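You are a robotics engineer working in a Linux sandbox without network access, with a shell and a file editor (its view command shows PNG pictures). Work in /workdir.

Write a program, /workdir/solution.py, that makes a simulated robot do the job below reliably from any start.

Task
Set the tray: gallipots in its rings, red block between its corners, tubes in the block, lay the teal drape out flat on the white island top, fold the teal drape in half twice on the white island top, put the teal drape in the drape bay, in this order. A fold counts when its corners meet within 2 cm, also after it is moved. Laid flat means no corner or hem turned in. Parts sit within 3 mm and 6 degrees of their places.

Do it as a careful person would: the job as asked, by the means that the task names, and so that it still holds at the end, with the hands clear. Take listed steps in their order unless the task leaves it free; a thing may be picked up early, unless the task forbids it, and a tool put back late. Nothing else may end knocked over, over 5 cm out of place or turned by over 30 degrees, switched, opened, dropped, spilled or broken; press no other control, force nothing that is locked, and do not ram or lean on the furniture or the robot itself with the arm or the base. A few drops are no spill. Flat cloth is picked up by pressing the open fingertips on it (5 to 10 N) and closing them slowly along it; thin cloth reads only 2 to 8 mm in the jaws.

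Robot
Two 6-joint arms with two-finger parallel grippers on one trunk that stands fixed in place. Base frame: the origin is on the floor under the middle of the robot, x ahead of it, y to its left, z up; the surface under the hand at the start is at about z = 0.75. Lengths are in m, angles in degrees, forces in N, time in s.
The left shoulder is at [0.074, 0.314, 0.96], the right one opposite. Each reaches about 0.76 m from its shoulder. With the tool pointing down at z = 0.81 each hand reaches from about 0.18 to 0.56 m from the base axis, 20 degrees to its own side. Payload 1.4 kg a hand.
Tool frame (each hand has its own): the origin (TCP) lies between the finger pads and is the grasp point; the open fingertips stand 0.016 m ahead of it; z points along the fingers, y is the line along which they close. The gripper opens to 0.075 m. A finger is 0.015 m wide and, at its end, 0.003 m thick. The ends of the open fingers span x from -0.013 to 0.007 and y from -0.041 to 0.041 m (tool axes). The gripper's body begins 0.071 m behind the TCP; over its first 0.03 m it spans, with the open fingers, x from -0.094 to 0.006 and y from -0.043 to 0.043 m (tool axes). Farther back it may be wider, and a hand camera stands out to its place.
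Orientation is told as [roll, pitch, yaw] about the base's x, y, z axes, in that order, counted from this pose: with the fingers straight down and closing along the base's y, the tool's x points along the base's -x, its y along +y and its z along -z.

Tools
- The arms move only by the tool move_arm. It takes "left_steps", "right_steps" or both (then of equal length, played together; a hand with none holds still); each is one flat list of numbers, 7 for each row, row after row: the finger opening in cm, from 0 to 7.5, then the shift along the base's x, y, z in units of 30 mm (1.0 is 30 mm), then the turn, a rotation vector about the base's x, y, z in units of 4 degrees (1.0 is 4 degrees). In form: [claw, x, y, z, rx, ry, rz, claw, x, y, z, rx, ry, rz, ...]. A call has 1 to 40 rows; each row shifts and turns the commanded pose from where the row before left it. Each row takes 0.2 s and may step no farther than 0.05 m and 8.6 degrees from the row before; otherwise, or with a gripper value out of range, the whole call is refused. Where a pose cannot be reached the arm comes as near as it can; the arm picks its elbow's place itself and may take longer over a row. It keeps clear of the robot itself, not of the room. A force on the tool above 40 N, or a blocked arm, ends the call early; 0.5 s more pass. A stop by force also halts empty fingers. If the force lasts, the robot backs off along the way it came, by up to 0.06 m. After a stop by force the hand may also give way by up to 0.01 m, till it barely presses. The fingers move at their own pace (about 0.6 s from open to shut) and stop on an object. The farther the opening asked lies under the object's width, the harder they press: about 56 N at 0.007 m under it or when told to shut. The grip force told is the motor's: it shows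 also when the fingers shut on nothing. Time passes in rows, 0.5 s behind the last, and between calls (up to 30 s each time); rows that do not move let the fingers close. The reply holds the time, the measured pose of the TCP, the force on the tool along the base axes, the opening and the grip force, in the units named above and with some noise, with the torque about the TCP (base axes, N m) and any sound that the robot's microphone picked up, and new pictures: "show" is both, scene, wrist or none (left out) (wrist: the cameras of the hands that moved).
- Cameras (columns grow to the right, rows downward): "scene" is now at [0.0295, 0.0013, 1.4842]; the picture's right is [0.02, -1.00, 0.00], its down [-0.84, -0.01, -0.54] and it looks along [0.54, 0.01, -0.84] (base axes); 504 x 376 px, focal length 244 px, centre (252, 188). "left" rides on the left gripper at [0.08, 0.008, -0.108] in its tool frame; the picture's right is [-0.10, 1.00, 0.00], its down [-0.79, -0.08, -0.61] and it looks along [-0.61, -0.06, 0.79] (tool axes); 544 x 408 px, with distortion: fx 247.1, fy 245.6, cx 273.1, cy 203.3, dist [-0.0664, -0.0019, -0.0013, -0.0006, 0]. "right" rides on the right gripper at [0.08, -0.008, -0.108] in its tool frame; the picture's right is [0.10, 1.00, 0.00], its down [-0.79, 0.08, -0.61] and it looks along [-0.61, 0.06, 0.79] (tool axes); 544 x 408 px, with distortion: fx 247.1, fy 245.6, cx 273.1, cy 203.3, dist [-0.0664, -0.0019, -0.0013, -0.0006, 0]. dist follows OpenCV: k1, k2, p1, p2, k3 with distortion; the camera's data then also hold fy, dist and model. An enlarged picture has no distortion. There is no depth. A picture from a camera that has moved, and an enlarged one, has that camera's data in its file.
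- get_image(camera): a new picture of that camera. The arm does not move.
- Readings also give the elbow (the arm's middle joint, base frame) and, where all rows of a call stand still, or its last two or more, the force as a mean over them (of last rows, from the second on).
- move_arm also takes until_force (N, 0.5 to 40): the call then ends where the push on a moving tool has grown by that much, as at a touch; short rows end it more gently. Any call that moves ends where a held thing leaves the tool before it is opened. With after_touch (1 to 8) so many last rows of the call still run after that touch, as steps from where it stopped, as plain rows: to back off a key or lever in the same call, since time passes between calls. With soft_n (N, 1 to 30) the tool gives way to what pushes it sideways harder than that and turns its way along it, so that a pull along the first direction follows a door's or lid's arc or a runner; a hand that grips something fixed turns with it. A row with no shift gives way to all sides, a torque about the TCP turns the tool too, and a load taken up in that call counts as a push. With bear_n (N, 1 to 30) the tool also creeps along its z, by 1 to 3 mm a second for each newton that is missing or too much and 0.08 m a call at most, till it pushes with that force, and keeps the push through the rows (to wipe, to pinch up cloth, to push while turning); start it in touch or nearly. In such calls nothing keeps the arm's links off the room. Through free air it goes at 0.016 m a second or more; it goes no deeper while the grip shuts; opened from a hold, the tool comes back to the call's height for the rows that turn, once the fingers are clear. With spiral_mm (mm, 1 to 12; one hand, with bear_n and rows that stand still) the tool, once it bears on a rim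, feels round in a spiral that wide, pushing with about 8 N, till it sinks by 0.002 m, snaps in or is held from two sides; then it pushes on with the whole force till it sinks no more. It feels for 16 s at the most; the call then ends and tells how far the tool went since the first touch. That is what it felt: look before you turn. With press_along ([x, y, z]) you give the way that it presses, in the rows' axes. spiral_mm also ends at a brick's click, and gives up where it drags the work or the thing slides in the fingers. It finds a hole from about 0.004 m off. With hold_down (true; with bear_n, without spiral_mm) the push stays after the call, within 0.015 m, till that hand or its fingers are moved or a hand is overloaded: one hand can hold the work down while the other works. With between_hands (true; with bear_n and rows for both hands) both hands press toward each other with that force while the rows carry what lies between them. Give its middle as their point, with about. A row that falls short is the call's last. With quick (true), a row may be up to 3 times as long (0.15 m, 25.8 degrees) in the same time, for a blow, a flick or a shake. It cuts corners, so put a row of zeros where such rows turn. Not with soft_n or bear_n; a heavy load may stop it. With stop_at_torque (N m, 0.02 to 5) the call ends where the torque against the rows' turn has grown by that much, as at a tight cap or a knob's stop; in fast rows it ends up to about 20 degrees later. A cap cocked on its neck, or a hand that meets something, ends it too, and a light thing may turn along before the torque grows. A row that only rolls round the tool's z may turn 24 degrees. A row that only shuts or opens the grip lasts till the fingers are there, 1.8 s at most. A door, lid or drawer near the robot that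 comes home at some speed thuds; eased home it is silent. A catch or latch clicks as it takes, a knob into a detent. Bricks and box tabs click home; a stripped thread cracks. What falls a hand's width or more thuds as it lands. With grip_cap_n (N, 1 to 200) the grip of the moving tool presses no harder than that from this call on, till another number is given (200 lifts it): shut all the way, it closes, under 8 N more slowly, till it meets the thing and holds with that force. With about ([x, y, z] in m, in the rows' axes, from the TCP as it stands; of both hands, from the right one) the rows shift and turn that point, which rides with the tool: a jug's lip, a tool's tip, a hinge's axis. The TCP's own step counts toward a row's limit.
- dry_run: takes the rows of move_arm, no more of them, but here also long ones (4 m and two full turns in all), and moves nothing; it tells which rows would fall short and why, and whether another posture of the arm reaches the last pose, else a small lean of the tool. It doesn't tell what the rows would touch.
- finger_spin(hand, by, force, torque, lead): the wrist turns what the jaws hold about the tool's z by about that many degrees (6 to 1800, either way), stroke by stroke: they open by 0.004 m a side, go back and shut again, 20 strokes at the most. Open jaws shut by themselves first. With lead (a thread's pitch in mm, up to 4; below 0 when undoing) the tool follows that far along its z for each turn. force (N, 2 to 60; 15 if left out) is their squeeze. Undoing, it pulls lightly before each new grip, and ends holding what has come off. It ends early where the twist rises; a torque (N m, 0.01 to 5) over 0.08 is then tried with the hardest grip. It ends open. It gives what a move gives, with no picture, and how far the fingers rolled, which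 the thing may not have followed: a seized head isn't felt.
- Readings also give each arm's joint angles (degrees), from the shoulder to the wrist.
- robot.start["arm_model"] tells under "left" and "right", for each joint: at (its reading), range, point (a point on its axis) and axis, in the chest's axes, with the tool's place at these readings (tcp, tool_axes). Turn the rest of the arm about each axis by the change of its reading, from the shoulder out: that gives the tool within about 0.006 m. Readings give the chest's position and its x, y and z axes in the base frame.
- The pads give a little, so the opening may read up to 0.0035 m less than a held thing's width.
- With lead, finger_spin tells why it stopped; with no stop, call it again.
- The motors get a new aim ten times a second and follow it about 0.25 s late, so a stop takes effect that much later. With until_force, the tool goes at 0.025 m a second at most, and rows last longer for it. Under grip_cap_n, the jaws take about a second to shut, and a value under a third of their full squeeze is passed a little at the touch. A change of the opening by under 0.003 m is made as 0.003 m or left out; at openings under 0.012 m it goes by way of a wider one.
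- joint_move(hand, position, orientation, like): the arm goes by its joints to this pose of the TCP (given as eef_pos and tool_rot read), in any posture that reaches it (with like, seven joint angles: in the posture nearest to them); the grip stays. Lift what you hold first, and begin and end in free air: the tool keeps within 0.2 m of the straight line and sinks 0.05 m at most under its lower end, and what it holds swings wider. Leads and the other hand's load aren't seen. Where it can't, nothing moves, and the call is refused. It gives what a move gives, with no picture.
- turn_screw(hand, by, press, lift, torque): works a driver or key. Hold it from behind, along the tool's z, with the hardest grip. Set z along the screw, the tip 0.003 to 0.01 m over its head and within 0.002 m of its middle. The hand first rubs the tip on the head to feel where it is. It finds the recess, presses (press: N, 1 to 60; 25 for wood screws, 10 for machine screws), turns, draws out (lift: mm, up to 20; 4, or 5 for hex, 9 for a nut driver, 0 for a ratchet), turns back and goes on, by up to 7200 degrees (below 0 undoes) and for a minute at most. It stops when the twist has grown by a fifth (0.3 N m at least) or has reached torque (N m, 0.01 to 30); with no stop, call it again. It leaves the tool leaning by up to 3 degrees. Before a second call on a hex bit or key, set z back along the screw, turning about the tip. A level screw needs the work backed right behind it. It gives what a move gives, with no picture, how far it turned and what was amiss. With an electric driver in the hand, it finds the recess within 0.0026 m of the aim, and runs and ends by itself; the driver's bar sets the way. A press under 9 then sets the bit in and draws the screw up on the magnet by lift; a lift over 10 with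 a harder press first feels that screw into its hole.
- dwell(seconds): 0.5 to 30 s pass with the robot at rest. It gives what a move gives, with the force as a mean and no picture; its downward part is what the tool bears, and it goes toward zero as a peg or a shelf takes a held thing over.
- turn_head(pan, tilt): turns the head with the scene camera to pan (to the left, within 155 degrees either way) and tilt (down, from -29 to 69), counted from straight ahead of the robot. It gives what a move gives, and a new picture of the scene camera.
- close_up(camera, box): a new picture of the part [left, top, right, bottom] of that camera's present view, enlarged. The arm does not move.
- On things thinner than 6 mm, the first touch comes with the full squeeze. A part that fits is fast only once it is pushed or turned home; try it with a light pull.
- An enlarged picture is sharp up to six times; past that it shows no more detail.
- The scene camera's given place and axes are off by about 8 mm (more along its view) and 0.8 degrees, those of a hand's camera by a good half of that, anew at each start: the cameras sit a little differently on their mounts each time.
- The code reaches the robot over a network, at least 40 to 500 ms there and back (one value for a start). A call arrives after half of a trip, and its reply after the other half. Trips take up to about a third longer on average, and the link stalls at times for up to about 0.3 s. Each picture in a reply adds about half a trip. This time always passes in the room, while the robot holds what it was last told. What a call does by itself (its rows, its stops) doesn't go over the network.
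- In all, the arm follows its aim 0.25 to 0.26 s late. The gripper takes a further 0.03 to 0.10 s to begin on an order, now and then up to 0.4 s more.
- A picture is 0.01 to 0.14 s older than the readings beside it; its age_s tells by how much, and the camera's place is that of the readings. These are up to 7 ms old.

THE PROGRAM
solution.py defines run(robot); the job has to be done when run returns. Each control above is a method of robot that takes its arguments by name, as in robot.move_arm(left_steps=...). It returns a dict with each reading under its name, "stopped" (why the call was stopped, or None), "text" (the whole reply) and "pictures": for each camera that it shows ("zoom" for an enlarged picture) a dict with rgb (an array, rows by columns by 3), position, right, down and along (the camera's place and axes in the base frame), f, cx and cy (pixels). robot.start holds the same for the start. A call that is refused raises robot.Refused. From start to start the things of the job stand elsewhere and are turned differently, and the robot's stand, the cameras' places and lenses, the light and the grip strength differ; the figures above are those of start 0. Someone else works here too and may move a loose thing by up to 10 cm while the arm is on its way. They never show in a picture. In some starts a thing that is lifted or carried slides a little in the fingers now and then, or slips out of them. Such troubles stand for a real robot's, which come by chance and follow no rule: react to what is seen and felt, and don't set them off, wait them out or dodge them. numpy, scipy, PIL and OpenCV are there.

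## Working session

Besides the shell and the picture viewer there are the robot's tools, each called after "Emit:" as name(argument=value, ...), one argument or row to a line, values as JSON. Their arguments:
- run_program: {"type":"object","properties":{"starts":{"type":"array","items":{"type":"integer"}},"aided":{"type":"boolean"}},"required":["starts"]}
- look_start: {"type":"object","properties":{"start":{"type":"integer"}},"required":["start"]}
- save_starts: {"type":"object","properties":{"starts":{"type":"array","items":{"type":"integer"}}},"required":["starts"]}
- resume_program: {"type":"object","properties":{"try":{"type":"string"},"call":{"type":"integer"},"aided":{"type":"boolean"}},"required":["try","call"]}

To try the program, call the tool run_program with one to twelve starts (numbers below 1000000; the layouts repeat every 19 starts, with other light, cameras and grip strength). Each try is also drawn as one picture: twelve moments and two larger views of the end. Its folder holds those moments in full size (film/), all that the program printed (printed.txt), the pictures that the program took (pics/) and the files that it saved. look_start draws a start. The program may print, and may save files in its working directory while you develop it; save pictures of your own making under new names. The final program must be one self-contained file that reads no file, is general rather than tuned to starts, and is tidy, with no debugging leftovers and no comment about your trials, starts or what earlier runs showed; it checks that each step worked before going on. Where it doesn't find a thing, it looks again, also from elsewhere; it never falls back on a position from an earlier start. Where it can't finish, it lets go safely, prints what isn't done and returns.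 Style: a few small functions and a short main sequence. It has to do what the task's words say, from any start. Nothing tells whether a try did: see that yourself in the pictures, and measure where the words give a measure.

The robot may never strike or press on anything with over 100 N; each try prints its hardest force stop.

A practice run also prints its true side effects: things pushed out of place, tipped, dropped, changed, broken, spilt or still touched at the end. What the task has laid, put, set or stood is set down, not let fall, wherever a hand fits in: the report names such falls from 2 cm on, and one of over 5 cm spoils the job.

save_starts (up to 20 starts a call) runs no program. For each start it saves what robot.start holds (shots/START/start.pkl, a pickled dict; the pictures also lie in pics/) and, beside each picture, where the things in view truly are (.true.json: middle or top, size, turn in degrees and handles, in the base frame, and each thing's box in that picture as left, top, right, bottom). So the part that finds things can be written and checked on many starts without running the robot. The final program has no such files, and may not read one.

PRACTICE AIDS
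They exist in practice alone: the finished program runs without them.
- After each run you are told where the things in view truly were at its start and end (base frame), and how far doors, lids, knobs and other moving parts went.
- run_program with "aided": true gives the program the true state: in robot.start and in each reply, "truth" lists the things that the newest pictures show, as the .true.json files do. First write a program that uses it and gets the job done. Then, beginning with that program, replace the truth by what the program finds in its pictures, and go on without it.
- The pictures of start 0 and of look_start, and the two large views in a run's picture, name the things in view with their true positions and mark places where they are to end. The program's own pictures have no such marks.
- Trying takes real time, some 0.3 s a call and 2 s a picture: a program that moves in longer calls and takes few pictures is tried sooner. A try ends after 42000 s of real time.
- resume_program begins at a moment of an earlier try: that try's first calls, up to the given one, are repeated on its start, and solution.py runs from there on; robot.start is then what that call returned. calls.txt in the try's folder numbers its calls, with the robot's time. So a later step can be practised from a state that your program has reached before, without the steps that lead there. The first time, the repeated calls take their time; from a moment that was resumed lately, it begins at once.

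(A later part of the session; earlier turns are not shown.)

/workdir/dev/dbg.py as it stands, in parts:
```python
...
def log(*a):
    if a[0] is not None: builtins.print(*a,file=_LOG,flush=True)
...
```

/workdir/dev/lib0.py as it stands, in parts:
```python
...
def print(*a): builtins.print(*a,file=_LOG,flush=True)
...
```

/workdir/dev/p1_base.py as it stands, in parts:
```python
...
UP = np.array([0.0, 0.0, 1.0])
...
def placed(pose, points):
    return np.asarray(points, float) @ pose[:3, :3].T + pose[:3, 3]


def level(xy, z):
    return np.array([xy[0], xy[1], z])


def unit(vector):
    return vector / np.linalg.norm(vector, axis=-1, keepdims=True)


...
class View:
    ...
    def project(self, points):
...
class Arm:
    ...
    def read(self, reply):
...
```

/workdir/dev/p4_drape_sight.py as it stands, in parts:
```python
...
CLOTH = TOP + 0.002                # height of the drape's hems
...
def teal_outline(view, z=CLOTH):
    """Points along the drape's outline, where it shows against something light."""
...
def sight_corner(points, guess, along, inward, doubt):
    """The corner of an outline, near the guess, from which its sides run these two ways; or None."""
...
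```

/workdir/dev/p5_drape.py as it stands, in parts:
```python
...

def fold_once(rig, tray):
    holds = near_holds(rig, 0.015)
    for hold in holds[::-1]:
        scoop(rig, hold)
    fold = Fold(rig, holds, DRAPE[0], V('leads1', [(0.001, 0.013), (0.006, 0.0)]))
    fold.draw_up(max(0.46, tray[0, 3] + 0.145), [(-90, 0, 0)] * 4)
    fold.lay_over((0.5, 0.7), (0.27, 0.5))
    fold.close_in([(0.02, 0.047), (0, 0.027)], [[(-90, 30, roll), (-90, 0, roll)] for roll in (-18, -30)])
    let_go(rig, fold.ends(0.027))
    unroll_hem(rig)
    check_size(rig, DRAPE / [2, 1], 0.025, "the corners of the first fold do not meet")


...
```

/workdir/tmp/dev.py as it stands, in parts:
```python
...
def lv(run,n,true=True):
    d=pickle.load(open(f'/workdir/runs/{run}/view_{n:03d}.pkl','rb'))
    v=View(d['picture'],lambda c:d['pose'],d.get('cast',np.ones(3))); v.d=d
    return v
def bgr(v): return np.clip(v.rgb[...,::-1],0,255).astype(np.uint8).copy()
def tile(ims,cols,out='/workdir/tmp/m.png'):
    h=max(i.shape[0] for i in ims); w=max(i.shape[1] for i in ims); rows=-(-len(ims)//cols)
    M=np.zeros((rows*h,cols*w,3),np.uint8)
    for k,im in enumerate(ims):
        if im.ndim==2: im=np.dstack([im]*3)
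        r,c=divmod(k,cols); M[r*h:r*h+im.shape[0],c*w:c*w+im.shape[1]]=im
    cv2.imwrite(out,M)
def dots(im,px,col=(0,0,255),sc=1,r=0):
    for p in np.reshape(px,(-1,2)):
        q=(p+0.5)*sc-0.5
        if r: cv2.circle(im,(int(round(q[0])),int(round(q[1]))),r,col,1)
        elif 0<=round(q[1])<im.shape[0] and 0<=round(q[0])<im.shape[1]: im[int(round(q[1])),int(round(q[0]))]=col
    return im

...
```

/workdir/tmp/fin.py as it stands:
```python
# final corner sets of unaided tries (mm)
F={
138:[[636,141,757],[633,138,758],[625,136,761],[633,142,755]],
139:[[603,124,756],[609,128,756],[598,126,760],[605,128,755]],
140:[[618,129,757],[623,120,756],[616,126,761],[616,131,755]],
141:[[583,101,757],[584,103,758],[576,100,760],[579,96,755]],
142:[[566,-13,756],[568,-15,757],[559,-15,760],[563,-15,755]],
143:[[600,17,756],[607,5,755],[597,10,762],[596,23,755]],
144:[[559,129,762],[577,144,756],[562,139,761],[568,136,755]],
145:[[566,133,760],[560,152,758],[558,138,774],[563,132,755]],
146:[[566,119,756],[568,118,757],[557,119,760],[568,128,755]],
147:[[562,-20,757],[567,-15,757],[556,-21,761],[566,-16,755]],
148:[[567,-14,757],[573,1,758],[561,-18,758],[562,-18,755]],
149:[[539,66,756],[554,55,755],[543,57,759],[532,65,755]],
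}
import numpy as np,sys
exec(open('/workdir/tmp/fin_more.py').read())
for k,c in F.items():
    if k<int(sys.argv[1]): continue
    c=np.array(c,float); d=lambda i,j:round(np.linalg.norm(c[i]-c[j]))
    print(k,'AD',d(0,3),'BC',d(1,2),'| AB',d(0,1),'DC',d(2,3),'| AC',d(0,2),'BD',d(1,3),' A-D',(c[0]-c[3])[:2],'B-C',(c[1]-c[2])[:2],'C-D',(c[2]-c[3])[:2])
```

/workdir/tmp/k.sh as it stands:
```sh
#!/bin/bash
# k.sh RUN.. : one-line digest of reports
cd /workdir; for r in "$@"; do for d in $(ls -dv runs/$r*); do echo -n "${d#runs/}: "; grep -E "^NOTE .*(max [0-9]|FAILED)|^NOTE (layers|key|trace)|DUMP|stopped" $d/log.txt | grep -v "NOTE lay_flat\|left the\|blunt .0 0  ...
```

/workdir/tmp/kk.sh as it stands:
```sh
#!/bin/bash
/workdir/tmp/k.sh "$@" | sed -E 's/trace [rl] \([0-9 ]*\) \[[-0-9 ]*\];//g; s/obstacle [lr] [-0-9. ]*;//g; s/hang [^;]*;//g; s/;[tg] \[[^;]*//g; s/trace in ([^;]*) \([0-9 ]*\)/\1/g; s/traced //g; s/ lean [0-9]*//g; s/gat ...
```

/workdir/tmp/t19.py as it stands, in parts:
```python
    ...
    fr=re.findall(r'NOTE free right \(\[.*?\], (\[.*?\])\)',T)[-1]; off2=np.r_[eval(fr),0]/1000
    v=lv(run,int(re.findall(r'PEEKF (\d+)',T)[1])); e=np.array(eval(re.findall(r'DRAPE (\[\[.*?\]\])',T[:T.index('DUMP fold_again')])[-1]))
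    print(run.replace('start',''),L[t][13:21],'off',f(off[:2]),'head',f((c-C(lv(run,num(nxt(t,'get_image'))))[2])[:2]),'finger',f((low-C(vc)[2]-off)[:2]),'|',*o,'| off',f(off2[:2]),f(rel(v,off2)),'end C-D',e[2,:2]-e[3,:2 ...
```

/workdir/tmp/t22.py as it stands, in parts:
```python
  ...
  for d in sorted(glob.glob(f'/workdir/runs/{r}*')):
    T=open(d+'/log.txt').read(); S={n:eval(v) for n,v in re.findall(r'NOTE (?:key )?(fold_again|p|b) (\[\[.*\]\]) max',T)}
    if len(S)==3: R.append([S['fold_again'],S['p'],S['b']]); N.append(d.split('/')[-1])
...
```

```bash
cd /workdir; python3 tmp/t22.py 131; for r in runs/131_*; do echo $r; grep -h "NOTE \(key \)\?\(fold_once\|turned\|t\|g\|fold_again\|p\|s\|h\|c\|b\) \[" $r/log.txt | sed 's/NOTE //; s/key //; s/fold_once/f1/; s/fold_again/f2/; s/, /,/g; s/ max.*//' | tr '\n' ' '; echo; done
```

```text
12
fold A-D [ 2. -3.  2.] [1.4 3.4 5.1] C-D [-2.5 -8.5  4.5] [3.2 8.5 1. ] B-C [ 4.5  1.  -2. ] [3.  4.7 1.6] B-A [ 1.5 -5.5  0.5] [3.8 7.9 4.4]
press A-D [ 2. -3.  2.] [1.4 3.4 4.5] C-D [-4.  -9.5  5. ] [2.9 8.2 1.3] B-C [ 6.   1.  -2.5] [3.4 4.9 1.4] B-A [ 0.  -5.5  0. ] [3.4 7.8 3.8]
bay A-D [1. 0. 2.] [1.4 2.9 0.4] C-D [-8.  -6.5  5. ] [3.5 6.2 1. ] B-C [ 9.  1. -2.] [3.6 5.4 1.4] B-A [ 0.  -4.5  1. ] [3.6 8.5 1.3]
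0.20771058492288197 [10.3 10.9 11.6 11.7 12.1 13.7 15.4 15.9 16.8 18.5 19.8 21.4]
[-2.2 -1.4 -2.1  3.2  4.6] 0.15564069427890062 [ 7.5  9.4 10.4 10.5 10.8 11.  11.6 12.6 14.8 16.1 19.8 22.1]
m [-1.  -7.2  2.2] [3.1 7.4 2.1] [-4.  -4.5  3. ] [2.9 6.6 0.8]
base (np.float64(0.87), np.float64(0.88))
nostow (np.float64(0.84), np.float64(0.84))
my (np.float64(0.92), np.float64(0.92))
mx (np.float64(0.9), np.float64(0.91))
m (np.float64(0.92), np.float64(0.92))
by (np.float64(0.96), np.float64(0.97))
bx (np.float64(0.97), np.float64(0.98))
a (np.float64(0.89), np.float64(0.9))
mb (np.float64(1.0), np.float64(1.0))
mbx (np.float64(1.0), np.float64(1.0))
131 110 [ -1. -11.] [ -4.  -11.5] | 131 114 [ 2.  -7.5] [-4. -6.] | 131 116 [ -2.5 -13.5] [ -5. -11.] | 131 117 [ -2. -10.] [-6.  -4.5] | 131 119 [ 1.5 -3. ] [-3.5  4.5] | 131 120 [ -4.5 -11.5] [-9.  -9.5] | 131 121 [ 5. -7.] [-0.5 -4.5] | 131 122 [ -1.5 -14. ] [ -5.  -11.5] | 131 123 [-1. -5.] [-4.5 -4. ] | 131 124 [-6.5 14. ] [ 3.  10.5] | 131 125 [ 1.5 -3.5] [-2.5 -0.5] | 131 82 [2.5 1. ] [-1.5  1.5] | runs/131_start110
f1 [[-8,1,18],[7,8,12]] turned [[2,1,12],[6,-7,12]] t [[2,2,13],[3,0,0]] g [[2,1,12],[1,-4,-3]] t [[2,1,12],[1,-4,-3]] f2 [[2,-3,2],[4,-14,0],[-4,-11,5]] p [[2,-3,2],[4,-15,0],[-5,-13,4]] s [[2,-3,2],[5,-15,0],[-4,-13,4]] h [[2,-3,2],[4,-16,0],[-5,-13,4]] c [[2,-1,1],[4,-13,0],[-10,-9,5]] b [[2,-1,2],[4,-14,0],[-10,-10,5]] 
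runs/131_start114
f1 [[2,1,8],[4,7,14]] turned [[1,-3,8],[7,-3,14]] t [[1,-2,8],[2,-1,0]] g [[1,-2,8],[1,0,-4]] t [[2,-3,8],[2,-1,-4]] f2 [[2,-3,2],[4,-10,3],[2,-8,5]] p [[2,-3,2],[3,-11,3],[-4,-10,5]] s [[2,-3,2],[3,-11,3],[-3,-10,5]] h [[2,-3,2],[2,-10,3],[-5,-9,5]] c [[2,1,1],[1,-5,3],[-6,-6,5]] b [[2,1,1],[1,-5,3],[-7,-6,5]] 
runs/131_start116
f1 [[-12,-9,19],[10,13,12]] turned [[-6,8,18],[12,-11,12]] t [[-5,8,18],[1,2,1]] g [[-4,9,18],[2,2,-2]] t [[-4,9,18],[2,2,-2]] f2 [[-1,-2,1],[-1,-14,0],[-5,-15,3]] p [[-1,-2,1],[-2,-13,0],[-7,-14,3]] s [[-1,-3,1],[-2,-14,0],[-7,-15,3]] h [[-1,-3,1],[-2,-14,1],[-8,-16,4]] c [[-1,-2,1],[-2,-11,3],[-9,-13,4]] b [[-1,-1,1],[-2,-11,2],[-9,-12,4]] 
runs/131_start117
f1 [[-16,0,21],[-4,11,19]] turned [[-1,16,21],[11,5,19]] t [[0,17,21],[5,-2,0]] g [[2,17,21],[2,-2,-7]] t [[2,16,21],[2,-3,-6]] f2 [[3,4,2],[0,-10,0],[-1,-6,3]] p [[3,4,2],[-1,-9,0],[-2,-5,3]] s [[3,5,2],[-1,-9,0],[-2,-4,3]] h [[3,6,1],[-2,-8,0],[-1,-3,3]] c [[3,8,2],[-5,-3,1],[-3,2,4]] b [[3,8,2],[-5,-3,1],[-4,2,4]] 
runs/131_start119
f1 [[-2,1,18],[2,10,17]] turned [[1,1,17],[10,-2,17]] t [[1,2,17],[2,-1,0]] g [[1,2,18],[2,0,-3]] t [[1,2,18],[2,0,-4]] f2 [[2,-5,2],[5,-5,3],[0,-6,5]] p [[2,-5,2],[3,-3,3],[-4,-4,5]] s [[2,-5,2],[3,-2,3],[-4,-4,5]] h [[2,-5,2],[2,-2,3],[-7,-3,5]] c [[0,0,2],[1,5,3],[-9,4,5]] b [[1,0,2],[2,5,3],[-8,4,5]] 
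runs/131_start120
f1 [[-5,-3,19],[4,6,14]] turned [[-3,4,18],[6,-5,14]] t [[-4,2,18],[-1,3,3]] g [[-4,1,18],[1,-1,3]] t [[-4,2,18],[2,-1,3]] f2 [[-1,-7,1],[-2,-15,1],[-8,-15,6]] p [[-1,-8,1],[-3,-15,0],[-12,-15,5]] s [[-1,-7,1],[-4,-15,0],[-12,-15,5]] h [[-1,-7,1],[-4,-15,0],[-13,-15,5]] c [[-2,-5,1],[-4,-12,2],[-15,-12,5]] b [[-1,-5,1],[-4,-12,2],[-15,-12,5]] 
runs/131_start121
f1 [[-10,1,17],[11,12,9]] turned [[2,7,18],[10,-11,10]] t [[2,5,18],[3,9,0]] g [[2,5,18],[1,10,0]] t [[2,6,18],[1,10,1]] f2 [[3,-4,1],[9,-8,4],[4,-10,5]] p [[3,-3,2],[7,-7,3],[1,-9,5]] s [[3,-4,2],[7,-7,3],[1,-9,5]] h [[4,-4,2],[7,-7,3],[-1,-11,5]] c [[4,0,2],[7,-3,3],[-3,-6,6]] b [[3,0,2],[6,-3,3],[-4,-6,6]] 
runs/131_start122
f1 [[-12,-1,19],[3,8,13]] turned [[1,10,19],[8,-3,13]] t [[1,9,19],[3,-1,0]] g [[2,8,19],[2,1,-4]] t [[2,8,19],[1,2,-4]] f2 [[2,-2,2],[2,-14,0],[-3,-16,4]] p [[2,-3,2],[2,-15,0],[-3,-17,5]] s [[1,-3,2],[2,-15,0],[-3,-17,4]] h [[2,-3,2],[2,-15,0],[-4,-16,4]] c [[1,0,2],[0,-11,1],[-9,-12,4]] b [[1,0,2],[0,-11,0],[-9,-12,4]] 
runs/131_start123
f1 [[-4,-4,21],[0,6,12]] turned [[-2,4,20],[6,-1,12]] t [[-3,4,20],[1,6,1]] g [[-3,4,20],[2,6,-1]] t [[-3,4,20],[1,5,0]] f2 [[0,-5,2],[1,-6,3],[-3,-9,4]] p [[0,-6,2],[-1,-7,3],[-5,-10,5]] s [[0,-6,2],[0,-7,3],[-5,-11,5]] h [[0,-5,2],[-1,-7,3],[-5,-10,5]] c [[0,-2,2],[-1,-3,3],[-8,-7,5]] b [[0,-2,2],[-1,-3,3],[-8,-7,5]] 
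runs/131_start124
f1 [[-11,-1,21],[6,10,12]] turned [[1,8,20],[9,-8,12]] t [[0,8,20],[2,0,0]] g [[1,9,21],[2,0,-4]] t [[1,8,21],[2,-1,-3]] f2 [[0,5,20],[-8,15,5],[-5,18,6]] p [[1,4,18],[-6,13,5],[-4,16,8]] s [[2,0,14],[-5,13,4],[-3,12,14]] h [[2,-3,12],[-4,12,4],[-3,10,16]] c [[3,-3,2],[10,11,3],[0,8,5]] b [[3,-3,2],[9,11,3],[0,7,5]] 
runs/131_start125
f1 [[-15,-6,27],[1,7,13]] turned [[-3,12,25],[7,-2,13]] t [[-5,12,25],[1,9,1]] g [[-3,11,24],[2,9,3]] t [[-3,11,24],[2,9,3]] f2 [[2,-3,2],[4,-2,3],[1,-8,4]] p [[2,-3,2],[2,-1,3],[-4,-8,5]] s [[2,-3,2],[2,-1,3],[-4,-8,5]] h [[2,-3,2],[3,-1,3],[-4,-8,5]] c [[0,-1,2],[2,3,3],[-7,-5,5]] b [[0,0,2],[2,3,3],[-7,-4,5]] 
runs/131_start82
f1 [[-7,-1,19],[6,7,10]] turned [[-1,6,19],[6,-6,10]] t [[-2,4,19],[1,17,2]] g [[-1,5,19],[2,14,7]] t [[-2,5,19],[2,14,7]] f2 [[0,-4,2],[7,6,3],[-2,-8,3]] p [[0,-4,2],[7,6,3],[-4,-9,3]] s [[0,-4,2],[6,6,3],[-4,-9,3]] h [[1,-4,2],[6,5,3],[-4,-10,3]] c [[1,0,2],[6,10,3],[-8,-8,2]] b [[0,0,2],[5,10,3],[-8,-7,2]] 
```

```bash
cd /workdir && tmp/kk.sh 131; cat tmp/v6.py; python3 tmp/v6.py 4 0.72 PEEKC:0 131
```

```text
131_82: V 1;@21;@56;fold_once [-7 -1 19,6 7 10] max 20;@90;turned [-1 6 19,6 -6 10] max 19;@102;G 28 [ 8. 13.];[185 27 26];hem 3;r 22;[150 56 42];hem 2;l 22;home [4 -2 -1];home [2 -1 1];fold_again [0 -4 2,7 6 3,-2 -8 3] max 16;@208;p [0 -4 2,7 6 3,-4 -9 3] max 18;s [0 -4 2,6 6 3,-4 -9 3] max 18;G 28 [15. 13.];h [1 -4 2,6 5 3,-4 -10 3] max 18;c [1 0 2,6 10 3,-8 -8 2] max 22;bay [-88 -87,104 138];b [0 0 2,5 10 3,-8 -7 2] max 21;stow [0 0 2,5 10 3,-8 -7 2] max 21;@258;
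131_110: V 1;@21;@60;fold_once [-8 1 18,7 8 12] max 19;@96;turned [2 1 12,6 -7 12] max 15;@108;G 29 [ 9. 11.];[172 45 26];hem 7;r 25;[150 54 42];hem 12;l 25;home [6 -1 -1];home [-1 0 0];fold_again [2 -3 2,4 -14 0,-4 -11 5] max 14;@210;p [2 -3 2,4 -15 0,-5 -13 4] max 15;s [2 -3 2,5 -15 0,-4 -13 4] max 15;G 36 [13. 14.];h [2 -3 2,4 -16 0,-5 -13 4] max 16;c [2 -1 1,4 -13 0,-10 -9 5] max 15;bay [-106 -113,105 111];b [2 -1 2,4 -14 0,-10 -10 5] max 15;stow [2 -1 2,4 -14 0,-10 -10 5] max 15;@260;
131_114: V 1;@21;@54;lip 120;[-55 -29 36,3 7 14] max 71;fold_once [2 1 8,4 7 14] max 16;@98;turned [1 -3 8,7 -3 14] max 15;@110;G 3 [11. 13.];[178 46 26];hem 6;r 26;[144 40 42];hem 28;clearance 0.021;clearance 0.026;l 22;home [8 1 -2];home [2 -1 0];fold_again [2 -3 2,4 -10 3,2 -8 5] max 11;@212;p [2 -3 2,3 -11 3,-4 -10 5] max 11;s [2 -3 2,3 -11 3,-3 -10 5] max 11;G 41 [15. 14.];h [2 -3 2,2 -10 3,-5 -9 5] max 11;c [2 1 1,1 -5 3,-6 -6 5] max 11;bay [-111 -93,104 137];b [2 1 1,1 -5 3,-7 -6 5] max 12;stow [2 1 1,1 -5 3,-7 -6 5] max 12;@264;
131_116: V 1;@21;@60;lip 216;[-63 -28 31,10 14 12] max 75;fold_once [-12 -9 19,10 13 12] max 24;@108;turned [-6 8 18,12 -11 12] max 20;@120;G 24 [12. 10.];[167 36 26];hem 1;r 24;[154 55 42];hem 2;l 24;home [9 -1 -1];home [1 0 0];fold_again [-1 -2 1,-1 -14 0,-5 -15 3] max 16;@228;p [-1 -2 1,-2 -13 0,-7 -14 3] max 15;s [-1 -3 1,-2 -14 0,-7 -15 3] max 16;G 51 [13. 13.];h [-1 -3 1,-2 -14 1,-8 -16 4] max 18;c [-1 -2 1,-2 -11 3,-9 -13 4] max 16;bay [-96 -98,102 120];b [-1 -1 1,-2 -11 2,-9 -12 4] max 15;stow [-1 -1 1,-2 -11 2,-9 -12 4] max 15;@278;
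131_117: V 1;@25;@63;fold_once [-16 0 21,-4 11 19] max 26;@98;turned [-1 16 21,11 5 19] max 26;@110;G 24 [ 7. 10.];[161 54 26];hem -10;r 24;[153 37 42];hem 9;l 24;home [13 -4 -2];home [7 -3 -1];home [5 -4 -1];fold_again [3 4 2,0 -10 0,-1 -6 3] max 14;@216;p [3 4 2,-1 -9 0,-2 -5 3] max 13;s [3 5 2,-1 -9 0,-2 -4 3] max 14;G 36 [13. 19.];h [3 6 1,-2 -8 0,-1 -3 3] max 14;c [3 8 2,-5 -3 1,-3 2 4] max 13;bay [-103 -87,91 138];b [3 8 2,-5 -3 1,-4 2 4] max 13;stow [3 8 2,-5 -3 1,-4 2 4] max 13;@268;
131_119: V 1;@21;@54;fold_once [-2 1 18,2 10 17] max 19;@89;turned [1 1 17,10 -2 17] max 19;@101;G 24 [11. 12.];[166 41 26];hem -5;r 24;[145 47 42];hem 10;l 24;home [4 0 -2];home [0 -2 -2];fold_again [2 -5 2,5 -5 3,0 -6 5] max 7;@205;p [2 -5 2,3 -3 3,-4 -4 5] max 7;s [2 -5 2,3 -2 3,-4 -4 5] max 7;G 33 [14. 14.];h [2 -5 2,2 -2 3,-7 -3 5] max 9;c [0 0 2,1 5 3,-9 4 5] max 11;bay [-107 -99,104 132];b [1 0 2,2 5 3,-8 4 5] max 10;stow [1 0 2,2 5 3,-8 4 5] max 10;@256;
131_120: V 1;@21;@52;fold_once [-5 -3 19,4 6 14] max 19;@93;turned [-3 4 18,6 -5 14] max 18;@105;G 4 [10. 12.];[173 31 26];hem 7;clearance 0.027;r 24;[152 56 42];hem 3;l 24;home [5 2 1];home [2 3 0];home [1 2 -1];fold_again [-1 -7 1,-2 -15 1,-8 -15 6] max 18;@210;p [-1 -8 1,-3 -15 0,-12 -15 5] max 19;s [-1 -7 1,-4 -15 0,-12 -15 5] max 19;G 32 [14. 13.];h [-1 -7 1,-4 -15 0,-13 -15 5] max 20;c [-2 -5 1,-4 -12 2,-15 -12 5] max 19;bay [-94 -100,111 119];b [-1 -5 1,-4 -12 2,-15 -12 5] max 19;stow [-1 -5 1,-4 -12 2,-15 -12 5] max 19;@258;
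131_121: V 1;@21;@49;fold_once [-10 1 17,11 12 9] max 19;@84;turned [2 7 18,10 -11 10] max 19;@96;G 29 [ 9. 16.];[175 40 26];hem 10;r 26;[153 47 42];hem 10;l 26;home [12 0 0];home [2 1 0];fold_again [3 -4 1,9 -8 4,4 -10 5] max 12;@196;p [3 -3 2,7 -7 3,1 -9 5] max 10;s [3 -4 2,7 -7 3,1 -9 5] max 10;G 35 [17. 12.];h [4 -4 2,7 -7 3,-1 -11 5] max 12;c [4 0 2,7 -3 3,-3 -6 6] max 10;bay [-99 -89,103 127];b [3 0 2,6 -3 3,-4 -6 6] max 10;stow [3 0 2,6 -3 3,-4 -6 6] max 10;@248;
131_122: V 1;@21;@54;fold_once [-12 -1 19,3 8 13] max 22;@89;turned [1 10 19,8 -3 13] max 21;@101;G 25 [13. 12.];[188 38 26];hem 5;r 25;[151 39 42];hem 18;clearance 0.024;l 24;home [6 4 -5];home [0 -4 1];home [-1 0 -1];fold_again [2 -2 2,2 -14 0,-3 -16 4] max 16;@205;p [2 -3 2,2 -15 0,-3 -17 5] max 17;s [1 -3 2,2 -15 0,-3 -17 4] max 17;G 38 [12. 10.];h [2 -3 2,2 -15 0,-4 -16 4] max 16;c [1 0 2,0 -11 1,-9 -12 4] max 15;bay [-107 -112,113 116];b [1 0 2,0 -11 0,-9 -12 4] max 15;stow [1 0 2,0 -11 0,-9 -12 4] max 15;@257;
131_123: V 1;@21;smooth 1;draw 33;smooth -1;draw 32;@101;fold_once [-4 -4 21,0 6 12] max 21;@138;turned [-2 4 20,6 -1 12] max 20;@150;G 24 [11. 15.];[174 42 26];hem -3;r 24;[158 41 42];hem 8;l 24;home [9 -5 -2];home [1 -1 0];fold_again [0 -5 2,1 -6 3,-3 -9 4] max 10;@254;p [0 -6 2,-1 -7 3,-5 -10 5] max 12;s [0 -6 2,0 -7 3,-5 -11 5] max 13;G 45 [15. 17.];h [0 -5 2,-1 -7 3,-5 -10 5] max 12;c [0 -2 2,-1 -3 3,-8 -7 5] max 11;bay [-85 -91,104 134];b [0 -2 2,-1 -3 3,-8 -7 5] max 11;stow [0 -2 2,-1 -3 3,-8 -7 5] max 11;@303;
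131_124: V 1;@21;@52;fold_once [-11 -1 21,6 10 12] max 23;@87;turned [1 8 20,9 -8 12] max 21;@99;G 25 [ 9. 13.];[168 44 26];hem -6;r 25;[152 51 42];hem 5;l 23;home [4 0 -1];home [1 -1 0];fold_again [0 5 20,-8 15 5,-5 18 6] max 20;@199;p [1 4 18,-6 13 5,-4 16 8] max 18;s [2 0 14,-5 13 4,-3 12 14] max 18;G 27 [17. 10.];h [2 -3 12,-4 12 4,-3 10 16] max 19;c [3 -3 2,10 11 3,0 8 5] max 15;bay [-87 -95,103 125];b [3 -3 2,9 11 3,0 7 5] max 15;stow [3 -3 2,9 11 3,0 7 5] max 15;@247;
131_125: V 1;@21;@52;fold_once [-15 -6 27,1 7 13] max 31;@87;turned [-3 12 25,7 -2 13] max 27;@99;G 25 [ 9. 12.];[177 39 26];hem -7;r 25;[149 48 42];hem 11;l 25;home [10 2 -1];home [-1 0 1];fold_again [2 -3 2,4 -2 3,1 -8 4] max 9;@201;p [2 -3 2,2 -1 3,-4 -8 5] max 10;s [2 -3 2,2 -1 3,-4 -8 5] max 10;G 28 [19. 12.];h [2 -3 2,3 -1 3,-4 -8 5] max 10;c [0 -1 2,2 3 3,-7 -5 5] max 12;bay [-92 -91,104 125];b [0 0 2,2 3 3,-7 -4 5] max 11;stow [0 0 2,2 3 3,-7 -4 5] max 11;@252;
# v6.py cols scale regex runs: all pictures named by the markers
exec(open('/workdir/tmp/dev.py').read())
import re
ims=[]; cols,sc=int(sys.argv[1]),float(sys.argv[2])
for a in sys.argv[4:]:
  for d in sorted(glob.glob('/workdir/runs/'+(a.replace('_','_start') if '_' in a else a+'*'))):
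    run=d.split('/')[-1]; T=open(d+'/log.txt').read()
    for m in sys.argv[3].split(','):
      m,_,k=m.partition(':'); ns=re.findall(m+r' (\d+)',T)
      for n in (eval(f'ns[{k}:][:1]') if k else ns):
        im=cv2.resize(bgr(lv(run,int(n))),(int(520*sc),int(390*sc)),interpolation=cv2.INTER_AREA); cv2.putText(im,f'{run.replace("start","")}#{n}',(3,12),0,0.42,(0,0,255)); ims.append(im)
tile(ims,cols)
```

View /workdir/tmp/m.png

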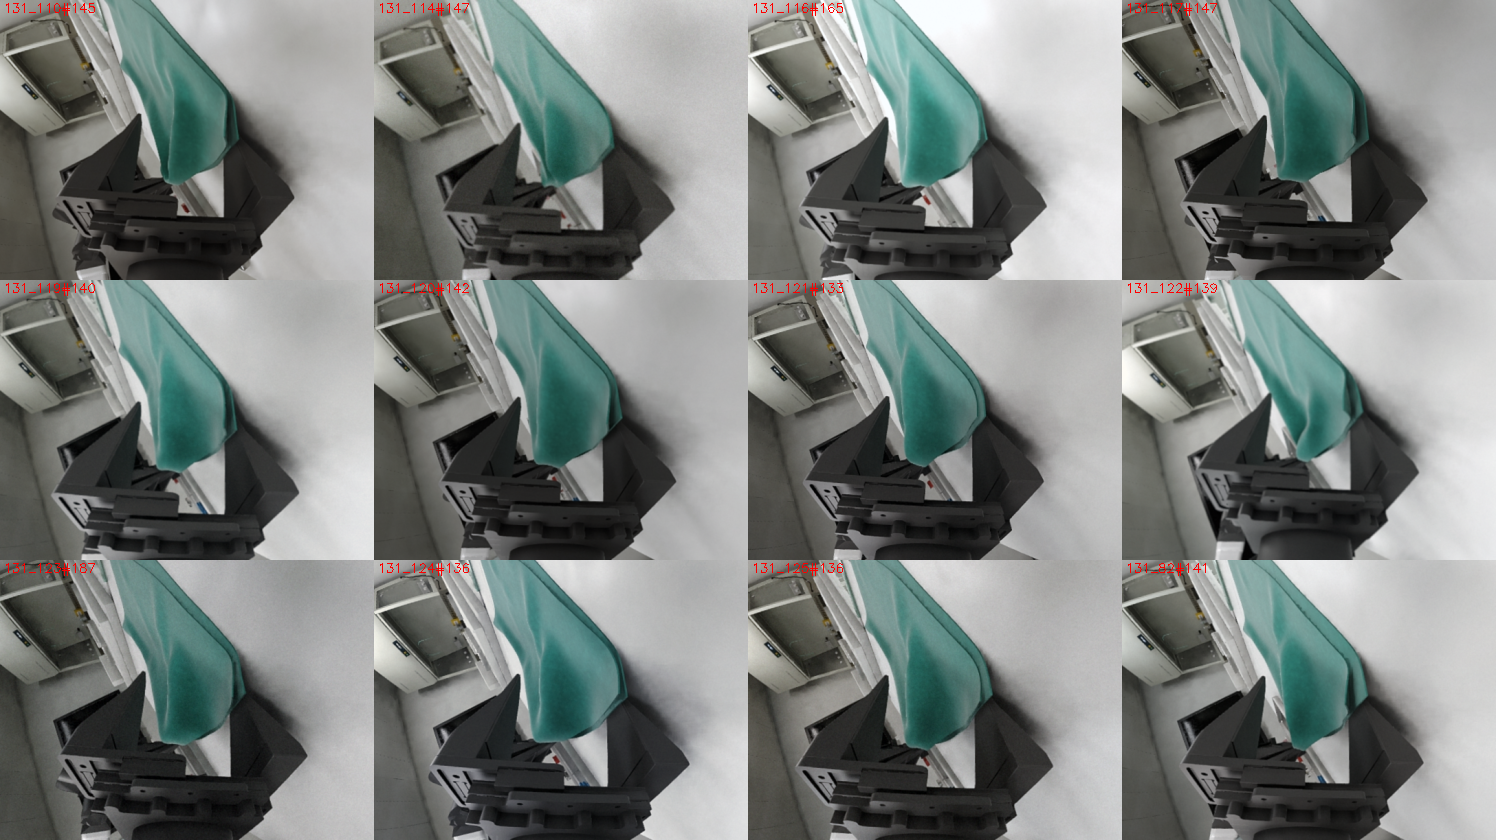

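```bash
cd /workdir && cat > tmp/t42.py <<'E'
import sys,glob,re,numpy as np
np.set_printoptions(precision=1,suppress=True,linewidth=200)
R=[]
for r in sys.argv[1:]:
  for d in sorted(glob.glob(f'/workdir/runs/{r}*')):
    T=open(d+'/log.txt').read()
    if 'NOTE fold_again' not in T or 'key home' not in T: continue
    a=T[:T.index('NOTE fold_again')]; rel=a.rindex('NOTE release')
    D=lambda s:np.array(eval(re.findall(r'DRAPE (\[\[.*?\]\])',s)[-1]))
    c0,c1=D(a[:rel]),D(a); fr=re.findall(r'NOTE free right (.*)',a[:rel])[-1]; fr=eval(fr)
    home=eval(re.findall(r'key home (.*)',a)[-1])
    print(d.split('/')[-1].replace('start','').ljust(8),'rel C-D',c0[2]-c0[3],'B-C',c0[1]-c0[2],'A-D',c0[0]-c0[3],'| dC',(c1[2]-c0[2])[:2],'dD',(c1[3]-c0[3])[:2],'| fin C-D',(c1[2]-c1[3])[:2],'B-C',(c1[1]-c1[2])[:2],'seen-true',fr and fr[1],home)
    R.append(np.r_[c0[2]-c0[3],(c1[2]-c0[2])[:2],(c1[3]-c0[3])[:2],(c1[2]-c1[3])[:2]])
R=np.array(R); print(np.median(R,0),R.std(0))
E
python3 tmp/t42.py 127 128 129 130 131
```

```text
127_100  rel C-D [-22 -13  50] B-C [ 0  2 -3] A-D [2 2 9] | dC [25  4] dD [0 0] | fin C-D [ 3 -9] B-C [2 2] seen-true [-4, -17] [2, -1, 0]
127_104  rel C-D [-26 -17  52] B-C [2 5 0] A-D [0 0 9] | dC [26  5] dD [0 0] | fin C-D [  0 -12] B-C [6 5] seen-true [-6, -22] [4, 1, -1]
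127_110  rel C-D [-27 -12  48] B-C [ 1 10 -3] A-D [3 3 4] | dC [24  2] dD [0 0] | fin C-D [ -3 -10] B-C [ 4 10] seen-true [-16, -16] [8, 5, 0]
127_111  rel C-D [-19  -9  46] B-C [ 2  0 -1] A-D [ 2 -4 11] | dC [14  5] dD [0 0] | fin C-D [-5 -4] B-C [ 8 -3] seen-true [-14, -20] [1, -2, -4]
127_114  rel C-D [-22  -7  52] B-C [ 0 -4 -5] A-D [ 4 -1  9] | dC [22  0] dD [0 0] | fin C-D [ 0 -7] B-C [ 5 -2] seen-true [1, -13] [2, 2, -1]
127_116  rel C-D [-26  -7  48] B-C [ 1 16 -2] A-D [-1 -5 13] | dC [23  6] dD [0 0] | fin C-D [-3 -1] B-C [ 5 10] seen-true [10, -10] [1, 1, 0]
127_117  rel C-D [-23  -8  49] B-C [-1 11 -5] A-D [ 2  6 11] | dC [21 -1] dD [0 0] | fin C-D [-2 -9] B-C [ 3 10] seen-true [-22, -5] [7, -2, -1]
127_118  rel C-D [-25 -14  50] B-C [ 0 -5 -5] A-D [ 2 -2 10] | dC [19  1] dD [0 1] | fin C-D [ -6 -14] B-C [ 5 -5] seen-true [-1, -12] [3, 0, 1]
127_119  rel C-D [-22   1  45] B-C [ 0 15 -2] A-D [ 1 -3 11] | dC [18 -1] dD [0 0] | fin C-D [-4  0] B-C [ 7 17] seen-true [-7, -14] [6, 0, 1]
127_98   rel C-D [-47 -12  19] B-C [14  1 26] A-D [2 5 8] | dC [33  1] dD [0 0] | fin C-D [-14 -11] B-C [5 1] seen-true None [-1, -2, -2]
130_115  rel C-D [-24  -9  51] B-C [ 0 -8 -4] A-D [ 0 -5 13] | dC [20  2] dD [0 0] | fin C-D [-4 -7] B-C [  4 -10] seen-true [-11, -19] [3, 1, 0]
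131_110  rel C-D [-16  -2  48] B-C [ 0 -5 -3] A-D [ 2 -1 10] | dC [12 -9] dD [0 0] | fin C-D [ -4 -11] B-C [ 8 -3] seen-true [-9, -9] [-1, 0, 0]
131_114  rel C-D [-19  -4  48] B-C [-1 -2 -4] A-D [ 2 -2  7] | dC [21 -4] dD [0 0] | fin C-D [ 2 -8] B-C [ 2 -2] seen-true [-1, -12] [2, -1, 0]
131_116  rel C-D [-25 -13  47] B-C [ 1  1 -3] A-D [-3  6 17] | dC [20 -2] dD [0 0] | fin C-D [ -5 -15] B-C [4 1] seen-true [9, -13] [1, 0, 0]
131_117  rel C-D [-25  -6  51] B-C [ 0 -5 -5] A-D [ 0  7 15] | dC [23  0] dD [-1  0] | fin C-D [-1 -6] B-C [ 1 -4] seen-true [-23, -5] [5, -4, -1]
131_119  rel C-D [-20  -7  47] B-C [ 0 -1 -5] A-D [ 2 -3  9] | dC [20  1] dD [0 0] | fin C-D [ 0 -6] B-C [5 1] seen-true [-4, -15] [0, -2, -2]
131_120  rel C-D [-27 -11  41] B-C [ 3 -1  2] A-D [-2 -4 12] | dC [18 -4] dD [-1  0] | fin C-D [ -8 -15] B-C [6 0] seen-true [-7, -7] [1, 2, -1]
131_121  rel C-D [-18  -9  48] B-C [-1  8 -5] A-D [ 3 -4  5] | dC [22 -1] dD [0 0] | fin C-D [  4 -10] B-C [5 2] seen-true [-11, -18] [2, 1, 0]
131_122  rel C-D [-20 -13  49] B-C [-1  0 -5] A-D [ 1 -1 10] | dC [17 -3] dD [0 0] | fin C-D [ -3 -16] B-C [5 2] seen-true [4, -15] [-1, 0, -1]
131_123  rel C-D [-27 -12  49] B-C [ 1  5 -3] A-D [ 0 -4  9] | dC [24  3] dD [0 0] | fin C-D [-3 -9] B-C [4 3] seen-true [-3, -13] [1, -1, 0]
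131_124  rel C-D [-32  17  43] B-C [-1  0 -5] A-D [ 0  6 21] | dC [27  1] dD [0 0] | fin C-D [-5 18] B-C [-3 -3] seen-true None [1, -1, 0]
131_125  rel C-D [-21  -8  45] B-C [ 0  9 -2] A-D [ 1  0 11] | dC [22  0] dD [0 0] | fin C-D [ 1 -8] B-C [3 6] seen-true [1, -11] [-1, 0, 1]
131_82   rel C-D [-25  -9  44] B-C [ 3 16  1] A-D [ 0 -4  2] | dC [23  1] dD [0 0] | fin C-D [-2 -8] B-C [ 9 14] seen-true [-5, -10] [2, -1, 1]
[-24.  -9.  48.  22.   1.   0.   0.  -3.  -9.] [6.  6.7 6.5 4.3 3.3 0.3 0.2 3.8 6.8]
```

```bash
cd /workdir && python3 tmp/v6.py 4 0.72 PEEKE:-1,PEEKR:-1,PEEKM:-1,PEEKZ 137_143 137_144 137_145 137_148 137_149
```

```text
(no output)
```

View /workdir/tmp/m.png

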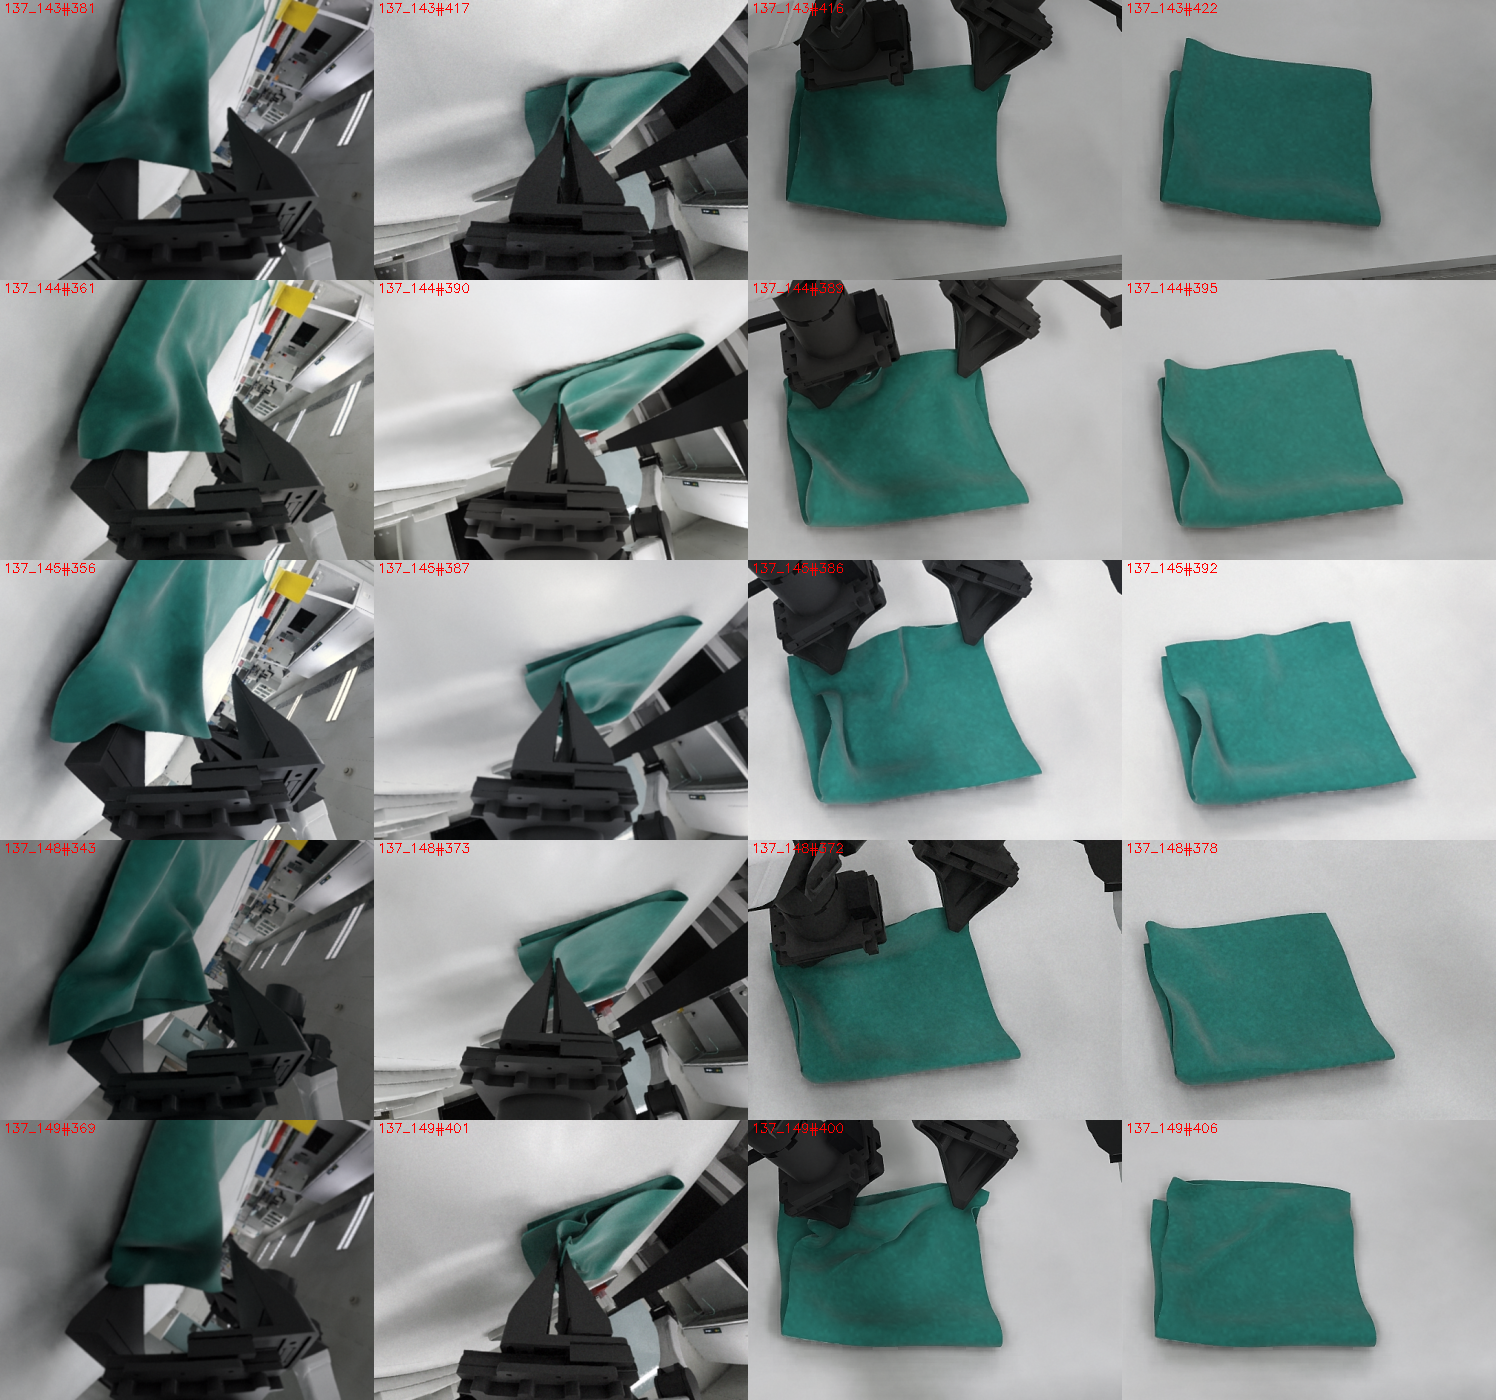

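```bash
cd /workdir && cat > tmp/v10.py <<'E'
# top-down rectification of R's home-in views with outline and the found corner
exec(open('/workdir/tmp/dev.py').read())
import re
def log(*a): pass
ims=[]
for a in sys.argv[2:]:
  for d in sorted(glob.glob('/workdir/runs/'+(a.replace('_','_start') if '_' in a else a+'*'))):
    run=d.split('/')[-1]; T=open(d+'/log.txt').read()
    ns=[int(n) for n in re.findall(r"#(\d+) get_image[^\n]*\n(?:NOTE free[^\n]*\n)?NOTE key home",T)]
    if not ns: continue
    ns=([int(re.findall(r'PEEKF (\d+)',T)[-1])]+ns+[int(re.findall(r'PEEKR (\d+)',T)[-1])])
    for n in eval(sys.argv[1]):
        v=lv(run,n); tool=v.d['tool']; tip=placed(tool,[0,0,0.016]); way=unit(level(tool[:3,1],0)); way*=np.sign(way[0]); along=np.cross(UP,way)
        pts=teal_outline(v); guess=level(tip,CLOTH)+way*0.029-along*0.023; c=sight_corner(pts,guess,along,-way,0.03)
        px=v.project(tip); x0,y0=int(px[0])-100,int(px[1])-110; S=1.9
        im=cv2.resize(bgr(v)[y0:y0+150,x0:x0+200],None,fx=S,fy=S,interpolation=cv2.INTER_CUBIC)
        if c is not None: dots(im,v.project(c)-[x0,y0],(0,0,255),S,4)
        dots(im,v.project(guess)-[x0,y0],(255,0,0),S,3)
        cv2.putText(im,f'{run.replace("start","")}#{n}',(3,12),0,0.42,(0,0,255)); ims.append(im)
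tile(ims,4)
E
python3 tmp/v10.py "[ns[0],ns[1],ns[2],ns[-1]]" 137_143 137_149 131_117 131_120 131_124; grep -A14 "PEEKF" runs/137_start149/log.txt | tail -16 | cut -c1-330
```

```text
#389 get_image t=None {'camera': 'right'} taken
PEEKF 389
#390 move_arm t=621.5 | l n=1 at [ 0.4215 -0.1059  0.7879] err [ 3.7 -8.4  5.7][ 0.3 -0.5 -0.1 -1.6 -0.4 -0.5] F[ 2.6 -5.3 -1.2] w=0.0026 g=59.9 | r n=1 at [ 0.4103 -0.2561  0.7846] err [-2.4 10.6  3.9][ 0.9 -0.4  0.2  0.4 -1.7  0.7] F[-7.3  3.   2.5] w=0.0026 g=59.9 
#391 get_image t=None {'camera': 'right'} taken
NOTE key home [7, -12, -4]
#392 move_arm t=623.1 | l n=2 at [ 0.4304 -0.1161  0.7798] err [ 0.1 -0.6  0.1][ 0.1  0.3 -0.7  0.6  0.2 -0.8] F[ 1.6 -3.6  0.2] w=0.0026 g=60.1 | r n=2 at [ 0.4172 -0.2637  0.7804] err [-0.4  3.8 -0.3][ 0.4  0.   0.1 -0.2 -0.4  0.4] F[-4.2  2.6  0.7] w=0.0026 g=60.3 
#393 move_arm t=624.0 | r n=1 at [ 0.4179 -0.264   0.7813] err [0.2 3.6 0.7][ 0.4 -0.  -0.1  0.1 -0.4  0.2] F[-5.  4.  1.] w=0.0026 g=60.3 
#394 get_image t=None {'camera': 'right'} taken
NOTE key home [0, -6, -1]
#395 move_arm t=625.2 | l n=1 at [ 0.4295 -0.1197  0.7796] err [-0.8  1.7  0.1][-0.1 -0.3  0.6  0.1 -0.2 -0.3] F[-6.8  3.8 -0.2] w=0.0026 g=60.2 | r n=1 at [ 0.4179 -0.2668  0.7807] err [0.1 2.9 0. ][ 0.2 -0.1  0.1 -0.2 -0.4  0. ] F[-6.   2.9  0.8] w=0.0026 g=59.9 
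#396 move_arm t=626.4 | l n=1 at [ 0.4298 -0.1219  0.7786] err [-0.5 -0.5 -1. ][ 0.   0.7 -1.2  0.9 -0.2 -0.3] F[-7.5  6.1  0.3] w=0.0026 g=59.6 | r n=1 at [ 0.4178 -0.2675  0.7807] err [-0.   2.1  0. ][ 0.2 -0.1  0.1 -0.2 -0.2  0.1] F[-3.6  2.   0.6] w=0.0026 g=60.3 
#397 get_image t=None {'camera': 'right'} taken
NOTE key home [-1, -5, 0]
#398 move_arm t=627.7 | l n=1 at [ 0.4244 -0.127   0.7787] err [-2.9 -0.3 -1. ][-0.   0.2 -0.1  0.3 -0.8 -0. ] F[ 9.6 -6.  -1.5] w=0.0026 g=59.7 | r n=1 at [ 0.4144 -0.2718  0.7809] err [-2.2  0.6  0.1][ 0.1  0.   0.1  0.3  0.1 -0.1] F[ 6.8  0.6 -1.3] w=0.0026 g=59.2 
#399 move_arm t=628.8 | l n=1 at [ 0.4266 -0.1263  0.78  ] err [-0.7  0.4  0.2][-0.1  0.  -0.1  0.2 -0.3  0.1] F[-1.3 -0.1 -1.8] w=0.0026 g=59.8 | r n=1 at [ 0.4173 -0.2717  0.7801] err [ 0.7  0.8 -0.5][ 0.1 -0.1  0.1 -0.4 -0.1  0.1] F[-3.   1.5 -0.8] w=0.0026 g=60.3 
#400 close_up t=None {'camera': 'scene', 'box': [248, 170, 353, 248]}
```

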